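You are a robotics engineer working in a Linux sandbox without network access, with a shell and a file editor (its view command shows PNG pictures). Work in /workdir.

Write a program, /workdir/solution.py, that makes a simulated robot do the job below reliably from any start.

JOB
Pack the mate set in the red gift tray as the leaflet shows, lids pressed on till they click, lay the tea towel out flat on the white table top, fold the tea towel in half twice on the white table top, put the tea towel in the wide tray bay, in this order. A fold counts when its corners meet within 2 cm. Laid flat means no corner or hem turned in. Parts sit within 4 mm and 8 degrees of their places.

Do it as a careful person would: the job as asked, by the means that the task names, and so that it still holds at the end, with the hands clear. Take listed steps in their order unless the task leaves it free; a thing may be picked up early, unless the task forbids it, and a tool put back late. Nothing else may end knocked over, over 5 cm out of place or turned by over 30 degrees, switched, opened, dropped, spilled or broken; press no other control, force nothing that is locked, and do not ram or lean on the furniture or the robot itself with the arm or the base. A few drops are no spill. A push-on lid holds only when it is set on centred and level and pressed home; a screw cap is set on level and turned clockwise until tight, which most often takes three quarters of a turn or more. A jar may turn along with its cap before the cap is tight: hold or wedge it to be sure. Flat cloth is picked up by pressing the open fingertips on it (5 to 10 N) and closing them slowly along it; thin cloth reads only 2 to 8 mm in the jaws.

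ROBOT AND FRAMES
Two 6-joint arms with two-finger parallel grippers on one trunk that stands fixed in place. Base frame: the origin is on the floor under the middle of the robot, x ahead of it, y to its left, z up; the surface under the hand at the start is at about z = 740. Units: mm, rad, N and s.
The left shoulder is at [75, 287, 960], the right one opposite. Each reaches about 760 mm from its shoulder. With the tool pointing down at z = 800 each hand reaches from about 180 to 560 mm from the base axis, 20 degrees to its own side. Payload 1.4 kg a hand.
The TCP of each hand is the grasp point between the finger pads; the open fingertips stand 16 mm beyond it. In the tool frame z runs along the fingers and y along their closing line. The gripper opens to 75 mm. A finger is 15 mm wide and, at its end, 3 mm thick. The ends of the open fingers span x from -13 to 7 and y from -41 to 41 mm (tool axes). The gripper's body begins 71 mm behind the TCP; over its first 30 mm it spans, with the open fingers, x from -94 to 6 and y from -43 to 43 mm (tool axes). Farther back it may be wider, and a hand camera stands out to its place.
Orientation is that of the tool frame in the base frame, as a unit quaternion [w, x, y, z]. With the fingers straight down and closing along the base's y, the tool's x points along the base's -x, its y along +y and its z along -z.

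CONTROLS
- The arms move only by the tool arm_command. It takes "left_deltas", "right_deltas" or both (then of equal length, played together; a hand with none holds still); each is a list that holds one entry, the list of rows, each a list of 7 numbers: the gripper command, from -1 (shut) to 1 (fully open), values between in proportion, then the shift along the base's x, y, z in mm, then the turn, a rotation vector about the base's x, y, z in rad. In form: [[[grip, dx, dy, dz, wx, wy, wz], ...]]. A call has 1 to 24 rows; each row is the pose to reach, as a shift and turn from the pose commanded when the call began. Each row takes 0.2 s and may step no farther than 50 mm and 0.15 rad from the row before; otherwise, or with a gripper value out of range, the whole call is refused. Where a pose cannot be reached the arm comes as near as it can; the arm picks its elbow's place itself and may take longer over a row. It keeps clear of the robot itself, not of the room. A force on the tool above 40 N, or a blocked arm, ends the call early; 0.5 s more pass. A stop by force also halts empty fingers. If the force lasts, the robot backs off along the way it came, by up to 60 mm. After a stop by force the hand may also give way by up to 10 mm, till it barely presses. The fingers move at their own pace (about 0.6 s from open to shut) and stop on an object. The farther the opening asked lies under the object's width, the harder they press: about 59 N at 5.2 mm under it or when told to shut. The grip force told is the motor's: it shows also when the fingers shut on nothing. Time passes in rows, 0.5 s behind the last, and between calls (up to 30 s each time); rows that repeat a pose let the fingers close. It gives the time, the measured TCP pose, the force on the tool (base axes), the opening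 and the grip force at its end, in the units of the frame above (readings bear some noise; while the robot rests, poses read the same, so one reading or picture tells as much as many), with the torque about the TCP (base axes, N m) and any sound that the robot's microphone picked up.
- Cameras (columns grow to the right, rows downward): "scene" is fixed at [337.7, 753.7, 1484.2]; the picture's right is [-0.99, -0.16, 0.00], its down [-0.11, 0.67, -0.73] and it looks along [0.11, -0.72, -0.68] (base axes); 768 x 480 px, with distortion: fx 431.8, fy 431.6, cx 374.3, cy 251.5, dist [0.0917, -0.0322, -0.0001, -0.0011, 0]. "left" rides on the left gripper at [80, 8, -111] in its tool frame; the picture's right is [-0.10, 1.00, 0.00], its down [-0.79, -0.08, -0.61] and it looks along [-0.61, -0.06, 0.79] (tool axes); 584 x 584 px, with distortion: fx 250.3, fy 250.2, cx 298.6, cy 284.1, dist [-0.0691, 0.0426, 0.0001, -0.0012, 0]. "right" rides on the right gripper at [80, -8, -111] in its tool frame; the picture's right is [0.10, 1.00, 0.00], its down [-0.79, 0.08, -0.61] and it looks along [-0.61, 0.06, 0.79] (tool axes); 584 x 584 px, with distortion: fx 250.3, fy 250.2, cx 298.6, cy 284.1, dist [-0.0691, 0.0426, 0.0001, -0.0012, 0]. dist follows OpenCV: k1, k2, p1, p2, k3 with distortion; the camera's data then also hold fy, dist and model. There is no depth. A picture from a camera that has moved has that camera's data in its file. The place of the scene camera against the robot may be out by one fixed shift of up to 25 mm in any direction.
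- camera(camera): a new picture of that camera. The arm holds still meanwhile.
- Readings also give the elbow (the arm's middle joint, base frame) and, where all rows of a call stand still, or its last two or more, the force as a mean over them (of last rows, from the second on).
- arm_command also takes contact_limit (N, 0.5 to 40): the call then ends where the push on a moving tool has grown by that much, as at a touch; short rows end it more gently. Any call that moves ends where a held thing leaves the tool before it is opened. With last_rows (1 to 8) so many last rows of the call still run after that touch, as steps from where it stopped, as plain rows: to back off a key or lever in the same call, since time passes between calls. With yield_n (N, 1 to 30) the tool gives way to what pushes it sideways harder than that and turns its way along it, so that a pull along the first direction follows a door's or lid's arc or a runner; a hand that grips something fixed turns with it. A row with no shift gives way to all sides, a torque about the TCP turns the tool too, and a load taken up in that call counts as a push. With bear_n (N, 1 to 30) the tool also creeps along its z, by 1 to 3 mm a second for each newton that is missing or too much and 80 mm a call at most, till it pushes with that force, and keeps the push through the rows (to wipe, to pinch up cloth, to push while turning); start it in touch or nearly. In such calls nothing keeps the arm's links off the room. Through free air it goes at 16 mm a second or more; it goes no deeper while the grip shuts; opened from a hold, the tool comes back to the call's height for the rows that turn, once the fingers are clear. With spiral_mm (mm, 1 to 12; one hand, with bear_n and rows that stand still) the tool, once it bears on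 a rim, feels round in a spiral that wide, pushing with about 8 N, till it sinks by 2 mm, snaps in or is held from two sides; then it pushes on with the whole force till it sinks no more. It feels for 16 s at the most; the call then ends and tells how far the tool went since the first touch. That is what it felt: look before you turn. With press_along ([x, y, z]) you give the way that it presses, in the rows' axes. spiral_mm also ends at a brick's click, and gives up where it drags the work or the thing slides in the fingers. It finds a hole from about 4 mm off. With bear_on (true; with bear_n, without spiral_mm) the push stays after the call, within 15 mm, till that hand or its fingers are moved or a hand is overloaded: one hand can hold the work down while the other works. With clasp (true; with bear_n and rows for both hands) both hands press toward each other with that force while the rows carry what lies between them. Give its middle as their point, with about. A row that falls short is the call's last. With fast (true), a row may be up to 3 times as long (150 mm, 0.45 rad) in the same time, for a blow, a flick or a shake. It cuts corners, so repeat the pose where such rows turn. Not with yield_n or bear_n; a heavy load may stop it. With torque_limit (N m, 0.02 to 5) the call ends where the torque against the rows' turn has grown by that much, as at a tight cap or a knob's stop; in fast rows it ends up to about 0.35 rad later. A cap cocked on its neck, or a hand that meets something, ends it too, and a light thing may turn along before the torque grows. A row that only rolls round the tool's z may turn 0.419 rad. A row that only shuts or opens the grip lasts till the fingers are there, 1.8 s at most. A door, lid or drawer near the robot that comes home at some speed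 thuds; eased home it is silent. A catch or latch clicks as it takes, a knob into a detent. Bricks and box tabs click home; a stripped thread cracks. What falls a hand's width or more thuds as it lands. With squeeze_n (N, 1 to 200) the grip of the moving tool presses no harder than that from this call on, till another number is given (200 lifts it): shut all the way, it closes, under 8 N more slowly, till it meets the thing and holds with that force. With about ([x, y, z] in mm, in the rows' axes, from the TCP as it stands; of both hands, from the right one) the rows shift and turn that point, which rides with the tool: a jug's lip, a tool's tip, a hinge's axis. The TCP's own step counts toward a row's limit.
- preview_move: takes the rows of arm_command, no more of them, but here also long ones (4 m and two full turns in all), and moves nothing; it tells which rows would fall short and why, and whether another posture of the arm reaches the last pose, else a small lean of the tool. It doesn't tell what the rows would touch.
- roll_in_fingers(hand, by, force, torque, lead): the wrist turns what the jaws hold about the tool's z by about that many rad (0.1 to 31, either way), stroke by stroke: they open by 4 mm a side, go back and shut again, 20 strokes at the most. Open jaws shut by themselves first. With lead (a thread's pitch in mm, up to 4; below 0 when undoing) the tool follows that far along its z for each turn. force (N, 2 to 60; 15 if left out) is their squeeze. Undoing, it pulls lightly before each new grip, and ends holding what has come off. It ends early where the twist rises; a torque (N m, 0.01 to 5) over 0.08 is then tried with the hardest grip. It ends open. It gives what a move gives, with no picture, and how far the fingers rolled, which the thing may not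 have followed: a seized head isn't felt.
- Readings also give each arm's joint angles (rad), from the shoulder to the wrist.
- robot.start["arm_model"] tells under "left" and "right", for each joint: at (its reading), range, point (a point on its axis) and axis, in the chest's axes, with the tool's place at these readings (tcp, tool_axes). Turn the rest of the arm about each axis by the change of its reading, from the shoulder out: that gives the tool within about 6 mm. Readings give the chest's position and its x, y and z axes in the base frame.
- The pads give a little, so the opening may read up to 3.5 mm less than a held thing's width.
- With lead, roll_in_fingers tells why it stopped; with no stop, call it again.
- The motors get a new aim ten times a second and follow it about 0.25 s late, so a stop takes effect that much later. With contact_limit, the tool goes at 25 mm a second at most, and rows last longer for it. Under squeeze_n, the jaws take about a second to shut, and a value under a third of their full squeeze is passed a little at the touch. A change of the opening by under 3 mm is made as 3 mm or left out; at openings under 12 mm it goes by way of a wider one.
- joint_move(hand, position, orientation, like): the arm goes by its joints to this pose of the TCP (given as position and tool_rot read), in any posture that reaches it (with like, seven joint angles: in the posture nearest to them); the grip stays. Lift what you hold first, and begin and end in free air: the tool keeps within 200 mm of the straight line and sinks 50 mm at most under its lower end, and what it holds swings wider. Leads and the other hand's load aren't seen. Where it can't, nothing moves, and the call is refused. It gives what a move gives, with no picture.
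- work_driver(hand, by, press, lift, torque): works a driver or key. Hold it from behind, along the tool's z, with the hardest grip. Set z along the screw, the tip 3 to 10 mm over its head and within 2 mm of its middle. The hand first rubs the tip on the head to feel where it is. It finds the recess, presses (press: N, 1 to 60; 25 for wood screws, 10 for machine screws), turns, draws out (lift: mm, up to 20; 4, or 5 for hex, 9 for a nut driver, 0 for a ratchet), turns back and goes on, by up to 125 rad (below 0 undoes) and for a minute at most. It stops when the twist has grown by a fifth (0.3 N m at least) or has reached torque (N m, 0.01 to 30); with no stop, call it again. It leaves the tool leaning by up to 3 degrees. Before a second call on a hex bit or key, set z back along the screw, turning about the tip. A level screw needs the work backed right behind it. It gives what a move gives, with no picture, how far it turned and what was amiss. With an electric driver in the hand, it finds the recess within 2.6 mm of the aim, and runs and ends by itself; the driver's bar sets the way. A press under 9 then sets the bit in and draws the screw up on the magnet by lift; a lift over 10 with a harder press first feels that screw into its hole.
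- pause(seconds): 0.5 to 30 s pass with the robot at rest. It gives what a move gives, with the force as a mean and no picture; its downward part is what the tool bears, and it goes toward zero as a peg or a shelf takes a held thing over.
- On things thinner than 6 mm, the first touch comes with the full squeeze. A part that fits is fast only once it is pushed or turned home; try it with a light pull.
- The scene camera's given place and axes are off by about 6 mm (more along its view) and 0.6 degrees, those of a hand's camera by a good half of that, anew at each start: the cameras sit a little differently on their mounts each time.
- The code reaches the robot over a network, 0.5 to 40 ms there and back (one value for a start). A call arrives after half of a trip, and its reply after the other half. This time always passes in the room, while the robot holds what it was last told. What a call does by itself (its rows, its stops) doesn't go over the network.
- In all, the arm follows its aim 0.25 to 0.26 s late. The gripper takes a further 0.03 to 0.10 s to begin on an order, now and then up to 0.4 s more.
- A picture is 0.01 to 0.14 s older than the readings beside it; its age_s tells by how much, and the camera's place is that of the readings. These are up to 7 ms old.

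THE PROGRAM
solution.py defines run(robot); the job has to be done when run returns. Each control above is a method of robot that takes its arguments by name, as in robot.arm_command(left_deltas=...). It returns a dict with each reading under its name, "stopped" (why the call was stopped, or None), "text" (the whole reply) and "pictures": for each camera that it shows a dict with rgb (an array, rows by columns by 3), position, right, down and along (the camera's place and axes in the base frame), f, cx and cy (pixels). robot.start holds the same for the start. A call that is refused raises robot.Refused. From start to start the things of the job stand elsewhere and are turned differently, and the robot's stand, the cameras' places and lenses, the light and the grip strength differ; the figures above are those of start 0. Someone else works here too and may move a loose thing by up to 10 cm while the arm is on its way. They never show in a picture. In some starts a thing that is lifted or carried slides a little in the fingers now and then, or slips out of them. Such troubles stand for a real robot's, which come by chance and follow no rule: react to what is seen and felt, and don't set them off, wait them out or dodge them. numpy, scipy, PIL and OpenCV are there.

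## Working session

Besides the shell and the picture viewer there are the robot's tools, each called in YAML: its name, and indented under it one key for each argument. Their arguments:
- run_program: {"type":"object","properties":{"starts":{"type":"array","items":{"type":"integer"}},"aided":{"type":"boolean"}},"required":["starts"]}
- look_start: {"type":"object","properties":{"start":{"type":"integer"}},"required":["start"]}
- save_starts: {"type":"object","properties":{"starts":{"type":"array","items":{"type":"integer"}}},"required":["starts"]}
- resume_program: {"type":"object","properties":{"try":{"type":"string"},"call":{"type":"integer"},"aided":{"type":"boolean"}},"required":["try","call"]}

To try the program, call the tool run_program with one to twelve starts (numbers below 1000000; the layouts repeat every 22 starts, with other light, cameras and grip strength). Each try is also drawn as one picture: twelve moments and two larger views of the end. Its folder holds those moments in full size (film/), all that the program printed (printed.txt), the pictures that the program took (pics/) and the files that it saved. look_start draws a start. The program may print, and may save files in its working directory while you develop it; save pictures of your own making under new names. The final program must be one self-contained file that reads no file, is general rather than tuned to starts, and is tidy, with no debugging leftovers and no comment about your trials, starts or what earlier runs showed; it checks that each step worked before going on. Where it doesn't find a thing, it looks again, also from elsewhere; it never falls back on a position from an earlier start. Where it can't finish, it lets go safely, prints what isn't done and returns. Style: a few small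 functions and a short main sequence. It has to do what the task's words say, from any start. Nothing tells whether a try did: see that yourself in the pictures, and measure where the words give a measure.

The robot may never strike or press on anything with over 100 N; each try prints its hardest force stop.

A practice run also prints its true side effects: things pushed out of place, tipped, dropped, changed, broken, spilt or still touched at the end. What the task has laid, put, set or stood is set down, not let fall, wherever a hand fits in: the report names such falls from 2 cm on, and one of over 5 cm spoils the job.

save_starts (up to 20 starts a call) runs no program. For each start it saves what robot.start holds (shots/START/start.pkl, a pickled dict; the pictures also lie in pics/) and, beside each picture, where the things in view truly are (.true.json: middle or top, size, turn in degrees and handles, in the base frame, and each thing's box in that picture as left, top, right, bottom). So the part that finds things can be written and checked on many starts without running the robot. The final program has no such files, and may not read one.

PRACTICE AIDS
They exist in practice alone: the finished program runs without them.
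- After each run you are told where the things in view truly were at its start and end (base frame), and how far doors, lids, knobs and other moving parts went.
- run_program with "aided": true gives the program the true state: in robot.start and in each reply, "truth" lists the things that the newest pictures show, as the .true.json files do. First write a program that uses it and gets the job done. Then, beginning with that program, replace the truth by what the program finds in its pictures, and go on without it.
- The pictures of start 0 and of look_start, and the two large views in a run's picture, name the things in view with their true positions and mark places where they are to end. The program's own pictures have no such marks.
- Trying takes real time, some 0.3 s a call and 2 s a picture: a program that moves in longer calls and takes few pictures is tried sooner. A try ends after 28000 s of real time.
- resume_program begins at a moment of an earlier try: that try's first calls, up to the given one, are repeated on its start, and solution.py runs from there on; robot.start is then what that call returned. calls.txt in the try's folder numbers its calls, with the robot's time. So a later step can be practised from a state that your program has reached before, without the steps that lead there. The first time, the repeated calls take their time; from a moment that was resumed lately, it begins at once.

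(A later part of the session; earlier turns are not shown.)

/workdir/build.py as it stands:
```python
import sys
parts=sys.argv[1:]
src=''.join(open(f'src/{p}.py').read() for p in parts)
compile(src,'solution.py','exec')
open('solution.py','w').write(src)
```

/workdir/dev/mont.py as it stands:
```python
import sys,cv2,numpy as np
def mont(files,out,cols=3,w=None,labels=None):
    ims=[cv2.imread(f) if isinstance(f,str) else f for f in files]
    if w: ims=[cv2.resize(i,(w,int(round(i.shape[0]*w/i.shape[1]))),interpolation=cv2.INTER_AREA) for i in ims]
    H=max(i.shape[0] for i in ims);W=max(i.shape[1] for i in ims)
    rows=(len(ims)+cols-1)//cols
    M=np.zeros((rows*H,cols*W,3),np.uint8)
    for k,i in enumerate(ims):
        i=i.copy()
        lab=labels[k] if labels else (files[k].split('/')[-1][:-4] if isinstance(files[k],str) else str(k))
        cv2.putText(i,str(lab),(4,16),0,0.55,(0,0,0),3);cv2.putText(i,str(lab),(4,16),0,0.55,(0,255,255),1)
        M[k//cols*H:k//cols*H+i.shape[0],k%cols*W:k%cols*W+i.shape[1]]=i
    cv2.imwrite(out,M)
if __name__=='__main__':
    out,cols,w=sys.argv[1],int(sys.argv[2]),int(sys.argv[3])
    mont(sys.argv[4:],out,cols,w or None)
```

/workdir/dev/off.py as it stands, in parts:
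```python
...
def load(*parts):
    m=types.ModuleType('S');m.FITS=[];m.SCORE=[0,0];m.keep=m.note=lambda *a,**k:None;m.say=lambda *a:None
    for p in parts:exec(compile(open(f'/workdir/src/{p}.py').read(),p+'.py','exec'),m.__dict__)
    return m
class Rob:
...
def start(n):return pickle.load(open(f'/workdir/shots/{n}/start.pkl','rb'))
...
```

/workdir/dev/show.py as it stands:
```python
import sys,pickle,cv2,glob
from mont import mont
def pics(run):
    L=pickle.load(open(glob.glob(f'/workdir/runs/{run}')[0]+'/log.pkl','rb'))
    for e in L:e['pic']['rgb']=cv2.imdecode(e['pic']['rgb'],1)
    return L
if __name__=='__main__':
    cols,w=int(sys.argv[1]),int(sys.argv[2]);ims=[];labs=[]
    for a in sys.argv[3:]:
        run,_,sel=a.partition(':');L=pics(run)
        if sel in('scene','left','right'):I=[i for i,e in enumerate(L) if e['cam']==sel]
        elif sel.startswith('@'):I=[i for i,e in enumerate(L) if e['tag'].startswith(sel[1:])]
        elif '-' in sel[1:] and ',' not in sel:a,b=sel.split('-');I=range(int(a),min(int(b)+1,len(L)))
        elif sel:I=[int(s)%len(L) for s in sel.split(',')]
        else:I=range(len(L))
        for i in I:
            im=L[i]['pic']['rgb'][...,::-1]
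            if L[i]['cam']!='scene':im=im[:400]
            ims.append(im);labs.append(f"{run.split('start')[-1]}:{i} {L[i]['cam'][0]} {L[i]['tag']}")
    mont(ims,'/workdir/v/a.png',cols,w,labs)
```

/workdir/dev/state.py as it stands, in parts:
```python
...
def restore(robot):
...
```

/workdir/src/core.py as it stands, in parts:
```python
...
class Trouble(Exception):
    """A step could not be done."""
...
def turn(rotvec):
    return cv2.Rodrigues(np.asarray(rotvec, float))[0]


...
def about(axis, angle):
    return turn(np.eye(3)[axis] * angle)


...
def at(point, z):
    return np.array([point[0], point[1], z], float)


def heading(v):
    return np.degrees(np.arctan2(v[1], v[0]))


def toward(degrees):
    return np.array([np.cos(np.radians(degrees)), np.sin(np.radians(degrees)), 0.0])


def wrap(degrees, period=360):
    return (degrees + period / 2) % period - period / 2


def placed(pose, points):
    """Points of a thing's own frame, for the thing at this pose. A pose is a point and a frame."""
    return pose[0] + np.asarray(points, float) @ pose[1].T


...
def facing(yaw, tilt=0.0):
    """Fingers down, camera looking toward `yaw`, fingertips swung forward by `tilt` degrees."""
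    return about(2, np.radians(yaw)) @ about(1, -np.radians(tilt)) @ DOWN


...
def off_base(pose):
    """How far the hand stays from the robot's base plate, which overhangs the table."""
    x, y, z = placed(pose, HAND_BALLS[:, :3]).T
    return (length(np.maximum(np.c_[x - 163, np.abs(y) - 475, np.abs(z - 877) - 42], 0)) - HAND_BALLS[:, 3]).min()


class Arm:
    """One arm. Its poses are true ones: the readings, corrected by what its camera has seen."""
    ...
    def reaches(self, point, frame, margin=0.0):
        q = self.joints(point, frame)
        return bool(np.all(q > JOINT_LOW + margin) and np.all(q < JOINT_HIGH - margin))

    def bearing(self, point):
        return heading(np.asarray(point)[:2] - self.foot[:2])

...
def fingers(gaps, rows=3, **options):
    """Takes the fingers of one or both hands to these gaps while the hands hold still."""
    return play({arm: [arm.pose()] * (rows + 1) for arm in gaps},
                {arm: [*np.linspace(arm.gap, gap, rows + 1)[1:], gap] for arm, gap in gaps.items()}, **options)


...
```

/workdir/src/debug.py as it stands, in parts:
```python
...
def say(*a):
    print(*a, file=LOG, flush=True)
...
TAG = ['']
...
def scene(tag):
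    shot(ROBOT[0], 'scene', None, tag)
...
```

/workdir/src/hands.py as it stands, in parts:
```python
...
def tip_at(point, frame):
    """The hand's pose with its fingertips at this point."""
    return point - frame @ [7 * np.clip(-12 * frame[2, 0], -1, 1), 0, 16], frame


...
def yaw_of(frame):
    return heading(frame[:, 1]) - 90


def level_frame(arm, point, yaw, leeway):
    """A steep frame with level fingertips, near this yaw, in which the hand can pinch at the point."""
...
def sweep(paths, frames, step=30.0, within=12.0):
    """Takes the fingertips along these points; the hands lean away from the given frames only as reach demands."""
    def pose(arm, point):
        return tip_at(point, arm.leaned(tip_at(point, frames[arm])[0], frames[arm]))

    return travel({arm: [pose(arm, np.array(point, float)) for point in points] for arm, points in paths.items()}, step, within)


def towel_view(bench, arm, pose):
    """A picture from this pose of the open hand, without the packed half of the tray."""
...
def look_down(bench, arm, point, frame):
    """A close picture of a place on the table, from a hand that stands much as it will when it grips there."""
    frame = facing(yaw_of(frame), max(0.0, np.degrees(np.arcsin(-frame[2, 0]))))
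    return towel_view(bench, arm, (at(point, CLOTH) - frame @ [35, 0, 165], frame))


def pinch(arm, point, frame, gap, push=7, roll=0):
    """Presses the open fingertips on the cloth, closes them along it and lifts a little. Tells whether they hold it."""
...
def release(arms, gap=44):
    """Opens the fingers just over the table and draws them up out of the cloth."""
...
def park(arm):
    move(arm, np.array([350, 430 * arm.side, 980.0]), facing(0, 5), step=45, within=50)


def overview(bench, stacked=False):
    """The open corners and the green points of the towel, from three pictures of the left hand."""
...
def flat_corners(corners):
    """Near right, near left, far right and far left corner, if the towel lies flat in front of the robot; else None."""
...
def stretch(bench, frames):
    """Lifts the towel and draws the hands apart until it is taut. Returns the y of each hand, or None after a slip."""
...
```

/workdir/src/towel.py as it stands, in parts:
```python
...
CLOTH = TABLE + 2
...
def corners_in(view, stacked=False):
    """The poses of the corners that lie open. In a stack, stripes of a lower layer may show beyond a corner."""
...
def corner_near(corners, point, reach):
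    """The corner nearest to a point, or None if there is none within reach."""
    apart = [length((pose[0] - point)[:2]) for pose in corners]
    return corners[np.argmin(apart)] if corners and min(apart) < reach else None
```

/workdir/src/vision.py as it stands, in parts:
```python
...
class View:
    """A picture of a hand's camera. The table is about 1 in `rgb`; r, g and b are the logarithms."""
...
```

View /workdir/v/a.png

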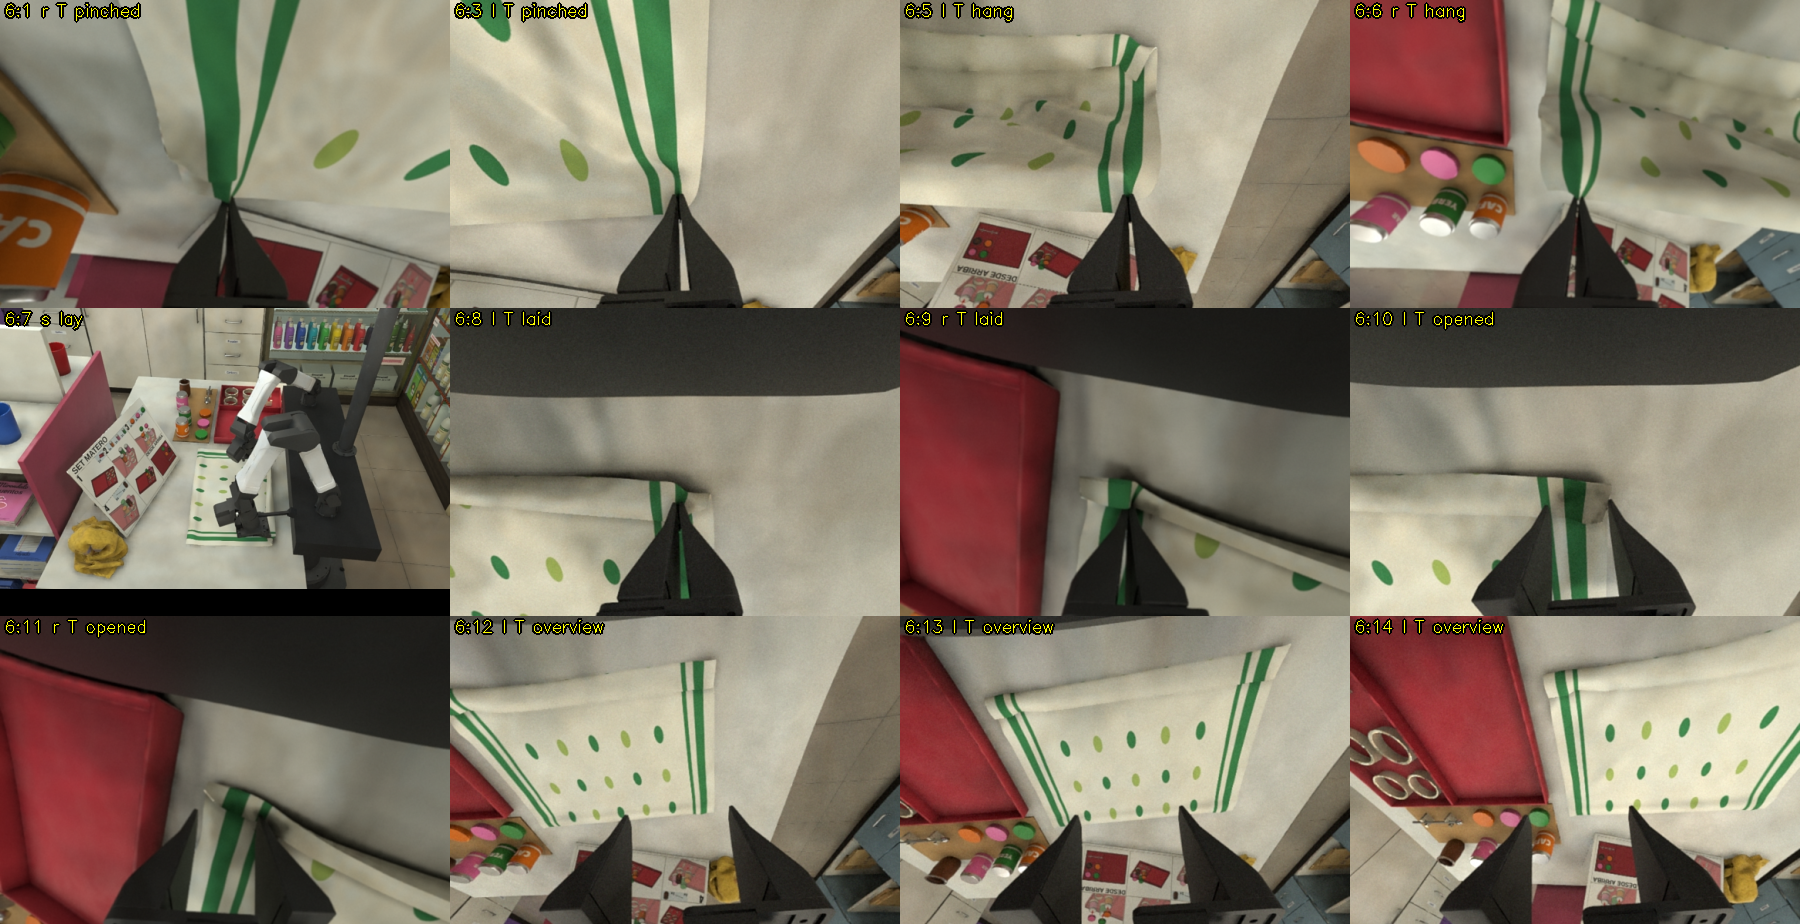

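```bash
cd /workdir/dev; cat > r2.py <<'E'
from off import *
S=load('core','vision','tray','towel','hands')
st=start(0)
for n,ys in(('left',(250,300,340,400,450)),('right',(-150,-100,-50,0))):
    a=S.Arm(Rob(st),n)
    for z in(1000,1050,1100):
        for y in ys:
            out=[]
            for x in(190,210,230,260,300,350,560,600,640):
                try:
                    p=np.array([x,y,z],float);f=S.facing(0)
                    best=None
                    for lean,spin in S.LEANS:
                        g=S.turn(S.toward(a.bearing(p)-90)*np.radians(lean))@S.about(2,np.radians(spin))@f
                        if a.reaches(*S.tip_at(p,g)) and S.off_base(S.tip_at(p,g))>0:best=(lean,spin);break
                    out.append(f"{x}:{best[0]}"+(f"/{best[1]}" if best[1] else '') if best else f"{x}:--")
                except S.Trouble:out.append('--')
            print(n,z,y,*out)
E
python3 r2.py
```

```text
left 1000 250 190:8 210:4 230:4 260:2 300:2 350:4 560:28 600:34 640:42
left 1000 300 190:10 210:6 230:4 260:2 300:2 350:4 560:26 600:34 640:42
left 1000 340 190:8 210:6 230:4 260:2 300:2 350:4 560:28 600:34 640:42
left 1000 400 190:4 210:4 230:2 260:2 300:2 350:4 560:28 600:36 640:44
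left 1000 450 190:2 210:2 230:2 260:2 300:2 350:6 560:30 600:38 640:46
left 1050 250 190:26 210:22 230:20 260:16 300:14 350:14 560:34 600:42 640:48
left 1050 300 190:28 210:24 230:20 260:16 300:14 350:14 560:34 600:42 640:48
left 1050 340 190:26 210:22 230:20 260:16 300:14 350:14 560:34 600:42 640:48
left 1050 400 190:22 210:18 230:16 260:16 300:14 350:14 560:36 600:42 640:50
left 1050 450 190:18 210:16 230:14 260:14 300:14 350:16 560:38 600:44 640:52
left 1100 250 190:40 210:36 230:32 260:28 300:26 350:26 560:42 600:48 640:56
left 1100 300 190:40 210:36 230:34 260:30 300:26 350:26 560:42 600:48 640:54
left 1100 340 190:40 210:36 230:32 260:30 300:26 350:26 560:42 600:48 640:56
left 1100 400 190:36 210:32 230:30 260:28 300:26 350:26 560:44 600:50 640:56
left 1100 450 190:30 210:28 230:28 260:26 300:24 350:26 560:46 600:52 640:58
right 1000 -150 190:2 210:2 230:2 260:2 300:2 350:6 560:30 600:38 640:46
right 1000 -100 190:2 210:2 230:2 260:2 300:4 350:6 560:34 600:40 640:48
right 1000 -50 190:2 210:2 230:2 260:4 300:6 350:10 560:36 600:44 640:50
right 1000 0 190:4 210:4 230:4 260:6 300:8 350:12 560:42 600:48 640:54
right 1050 -150 190:18 210:16 230:14 260:14 300:14 350:16 560:38 600:44 640:52
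right 1050 -100 190:14 210:14 230:14 260:14 300:14 350:16 560:40 600:46 640:54
right 1050 -50 190:14 210:14 230:14 260:14 300:16 350:18 560:44 600:50 640:56
right 1050 0 190:14 210:14 230:14 260:16 300:18 350:20 560:48 600:54 640:60
right 1100 -150 190:30 210:28 230:28 260:26 300:24 350:26 560:46 600:52 640:58
right 1100 -100 190:26 210:26 230:24 260:24 300:24 350:26 560:48 600:54 640:60
right 1100 -50 190:24 210:24 230:24 260:24 300:24 350:26 560:50 600:56 640:64
right 1100 0 190:24 210:24 230:24 260:24 300:26 350:28 560:54 600:60 640:66
```

```bash
cd /workdir; cat > src/x8.py <<'E'

def find(b, a, guess, yaw, stacked=False):
    TAG[0] = 'T corner'
    c = corner_near(corners_in(look_down(b, a, placed(guess, [50, 40, 0]), facing(yaw)), stacked), guess[0], 50)
    say('find', a.name, c and c[0], guess[0]); return c or guess
def pair(b, a, two, yaw, high, stacked=False):
    mid = (two[0][0] + two[1][0]) / 2; TAG[0] = 'T fold pair'
    cs = corners_in(towel_view(b, a, (at(mid, CLOTH) - facing(yaw) @ [10, 0, high], facing(yaw))), stacked)
    new = [corner_near(cs, c[0], 40) for c in two]; say('pair', [n and n[0] for n in new], [c[0] for c in two])
    return [n or c for n, c in zip(new, two)]
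def main(robot):
    b = restore(robot); L, R = b.left, b.right
    far = {R: (np.array([575., -46, 742]), about(2, np.radians(95))), L: (np.array([514., 421, 742]), about(2, np.radians(-85)) @ about(0, np.pi))}
    park(L)
    def grab(a, c, tag):
        spot, yaw, gap = (28, 8), 0, 38
        for k in range(3):
            c = find(b, a, c, 0); p = placed(c, [spot[0] + 4 * k, spot[1] + 3 * k, 0]); f = level_frame(a, p, yaw + wrap(heading(c[1][:, 1]), 180), 20)
            ok = pinch(a, p, f, gap + 5 * k); say('GRAB', tag, a.name, k, p, round(yaw_of(f)), a.opening)
            if ok: return p, f
            release([a])
        raise Trouble('no grip')
    F = {}
    for a in (R, L): grab(a, far[a], 'far'); F[a] = facing(0)
    sides = stretch(b, F)
    go = lambda way, step=25: sweep({a: [[x, y, z] for x, z in way] for a, y in sides.items()}, F, step)
    go([(300, 1080), (225, 1105), (225, 1105)]); scene('hang'); TAG[0] = 'T hang'; View(L)
    go([(245, 1065), (530, 790), (562, 750)])
    scene('lay'); TAG[0] = 'T laid'; View(L); View(R)
    release([L, R], 50); TAG[0] = 'T overview'
    cs, _ = overview(b); four = flat_corners(cs); park(L); scene('flat')
    if not four: return
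    for a, two in ((R, four[0::2]), (L, four[1::2])):
        two = pair(b, a, two, 90, 190); p = sum(placed(c, [14, 0, 0]) for c in two) / 2
        F[a] = level_frame(a, p, heading(two[1][0] - two[0][0]) + 90, 10); pinch(a, p, F[a], 44); say('MID', a.name, p, a.opening); sides[a] = p[1]; TAG[0] = 'T pinched'; View(a)
        F[a] = facing(90)
    go([(400, 830), (400, 935), (480, 935), (480, 935)], 20); scene('fold1 hang'); TAG[0] = 'T fold1 hang'; View(R)
    go([(465, 905), (305, 775), (285, 750)], 20); TAG[0] = 'T fold1 laid'; View(R); View(L)
    fingers({a: 50 for a in F}); go([(270, 765)]); release([L, R], 50); TAG[0] = 'T fold1 overview'
    cs, _ = overview(b, True); park(L); scene('fold1')
    two = [corner_near(cs, np.array([455, sides[a], 742]), 90) for a in (R, L)]
    two = pair(b, R, two, 0, 250, True); p = sum(placed(c, [0, 84, 0]) for c in two) / 2
    f = level_frame(R, p, heading(two[1][0] - two[0][0]) - 90, 10); pinch(R, p, f, 50, 9); say('MID', p, R.opening); TAG[0] = 'T pinched'; View(R)
    sweep({R: [at(p, 850), at(p, 995), at(p + [0, 50, 0], 995), at(p + [0, 50, 0], 995)]}, {R: facing(0)}, 20); scene('fold2 hang'); TAG[0] = 'T fold2 hang'; View(R)
    sweep({R: [at(p + [0, 35, 0], 965), at(p + [0, -185, 0], 780), at(p + [0, -205, 0], 752)]}, {R: facing(0)}, 20); TAG[0] = 'T fold2 laid'; View(R)
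    fingers({R: 56}); sweep({R: [at(p + [0, -220, 0], 770)]}, {R: facing(0)}); release([R], 56); TAG[0] = 'T fold2 overview'; overview(b, True); park(L); scene('fold2')
E
python3 build.py core vision tray towel hands debug state x8
```

```text
(no output)
```

resume_program:
  try: "014_start6"
  call: 196
  aided: true

```text
start 6: the program ran to its end; ended at 589 s after 96 calls; force stops 0; side effects: none; picture: runs/016_start6/film.png
truly, at the start (base frame, mm): green yerba tin middle [600.0, -245.0, 789.0], turned -90.0 degrees; pink sugar tin middle [632.0, -364.0, 789.0], turned 147.0 degrees; orange coffee tin middle [600.0, -165.0, 789.0], turned -90.0 degrees; wooden mate cup middle [637.0, -480.0, 785.0], turned -118.0 degrees; steel drinking straw middle [518.0, -459.0, 770.0], turned -90.0 degrees; green tin lid middle [518.0, -165.0, 754.0], turned -90.0 degrees; pink tin lid middle [518.0, -245.0, 754.0], turned -90.0 degrees; orange tin lid middle [518.0, -325.0, 754.0], turned -90.0 degrees; tea towel middle [408.0, 182.0, 765.0], its own corners [[392.0, 166.0, 741.0], [545.0, 198.0, 741.0], [468.0, 118.0, 756.0], [273.0, 133.0, 741.0]], 18% lying open; white table top top [520.0, -40.0, 740.0], turned -90.0 degrees; wide tray bay top [310.0, -251.0, 745.0], turned -90.0 degrees; red gift tray middle [310.0, -340.0, 757.0], turned -90.0 degrees; mate set board middle [560.0, -340.0, 758.0], turned -90.0 degrees
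truly, at the end (base frame, mm): green yerba tin middle [600.0, -245.0, 789.0], turned -90.0 degrees; pink sugar tin middle [632.0, -364.0, 789.0], turned 147.0 degrees; orange coffee tin middle [600.0, -165.0, 789.0], turned -90.0 degrees; wooden mate cup middle [637.0, -480.0, 785.0], turned -118.0 degrees; steel drinking straw middle [518.0, -459.0, 770.0], turned -90.0 degrees; green tin lid middle [518.0, -165.0, 754.0], turned -90.0 degrees; pink tin lid middle [518.0, -245.0, 754.0], turned -90.0 degrees; orange tin lid middle [518.0, -325.0, 754.0], turned -90.0 degrees; tea towel middle [344.0, 47.0, 754.0], its own corners [[422.0, 137.0, 741.0], [382.0, 158.0, 741.0], [418.0, 172.0, 744.0], [397.0, 120.0, 741.0]], 23% lying open; white table top top [520.0, -40.0, 740.0], turned -90.0 degrees; wide tray bay top [310.0, -251.0, 745.0], turned -90.0 degrees; red gift tray middle [310.0, -340.0, 757.0], turned -90.0 degrees; mate set board middle [560.0, -340.0, 758.0], turned -90.0 degrees
```

```bash
cd /workdir; grep -E "^(GRAB|find|floor|stretch|corners|flat|pair|MID)|scene|>>" runs/016_start6/log.txt | cut -c1-190; cd dev; python3 show.py 5 360 016_start6:2,3,5,6,7,8,9,12,15,17,18,19,21,24,25,27,28,30,31,32
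```

```text
find right [570.6 -39.1 741.1] [575. -46. 742.]
floor 3.5
GRAB far right 0 [560.  -12.  741.1] 5 2.2
find left [530.  414.1 742.3] [514. 421. 742.]
floor -3.3
    >> ['stopped in row 16 (left hand): the held thing left the tool; the commanded pose is now the measured one']
GRAB far left 0 [523.8 385.6 742.3] 4 0.2
find left [536.1 412.3 740.3] [530.  414.1 742.3]
floor -3.2
GRAB far left 1 [526.2 379.9 740.3] 2 2.2
stretch 370 375
stretch 394 382
PIC 3 scene hang [[199, -90, 782], [185, 372, 797], [239, 334, 1111], [224, -68, 1092]] 0.14 1134.0
PIC 5 scene lay [[210, -83, 748], [230, 381, 741], [580, 339, 741], [554, -63, 742]] 0.95 767.0
corners [array([216., -73.]), array([225., 395.]), array([576., 383.]), array([565., -89.]), array([539., -73.])]
flat misses [ 7.9  4.6  6.4 16.6  6.2 12.8]
PIC 11 scene flat [[210, -83, 748], [230, 381, 741], [581, 368, 743], [552, -86, 742]] 0.98 755.0
pair [array([209.5, -71.6, 742.7]), None] [array([215.6, -73.1, 748. ]), array([564.9, -89.4, 741.5])]
floor 1.4
MID right [388.6 -66.6 742.1] 2.9
pair [array([228.4, 388.8, 738.8]), array([578.1, 372.7, 740.5])] [array([224.8, 394.7, 741.3]), array([575.8, 383.3, 741.7])]
floor -3.9
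MID left [402.7 366.8 739.7] 1.9
PIC 16 scene fold1 hang [[457, -80, 775], [440, 381, 801], [482, 393, 775], [469, -72, 776]] 0.13 951.0
corners [array([264., 394.]), array([284., -79.]), array([443., 393.]), array([458., -79.])]
PIC 23 scene fold1 [[433, -86, 741], [410, 387, 741], [443, 386, 743], [441, -78, 745]] 0.51 761.0
pair [None, None] [array([458.1, -78.5, 734.1]), array([442.6, 393. , 742.1])]
floor 6.9
MID [366.4 158.4 738.1] 5.0
PIC 26 scene fold2 hang [[436, 174, 762], [369, 215, 753], [393, 188, 749], [422, 151, 761]] 0.09 996.0
corners [array([275., 180.])]
PIC 32 scene fold2 [[422, 137, 741], [382, 158, 741], [418, 172, 744], [397, 120, 741]] 0.23 783.0
```

View /workdir/v/a.png

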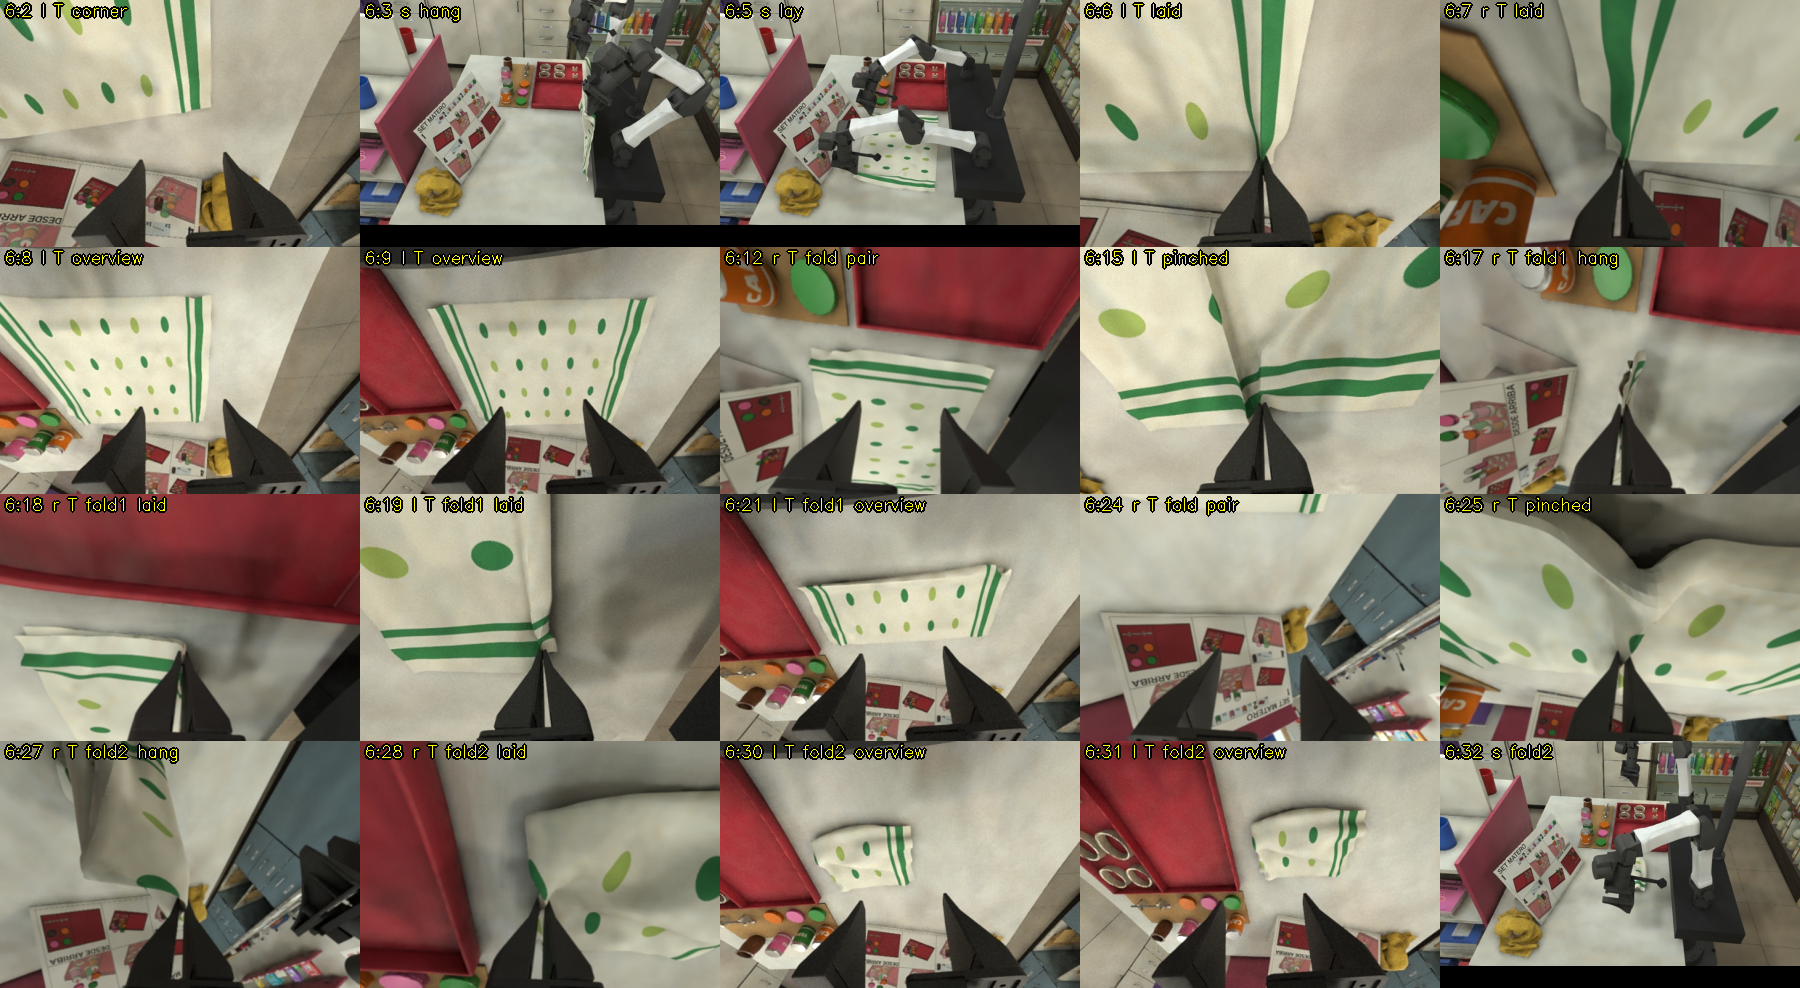

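```bash
cd /workdir/dev; python3 show.py 3 584 016_start6:13,15,19,18,25,20,27,28,22
```

```text
(no output)
```

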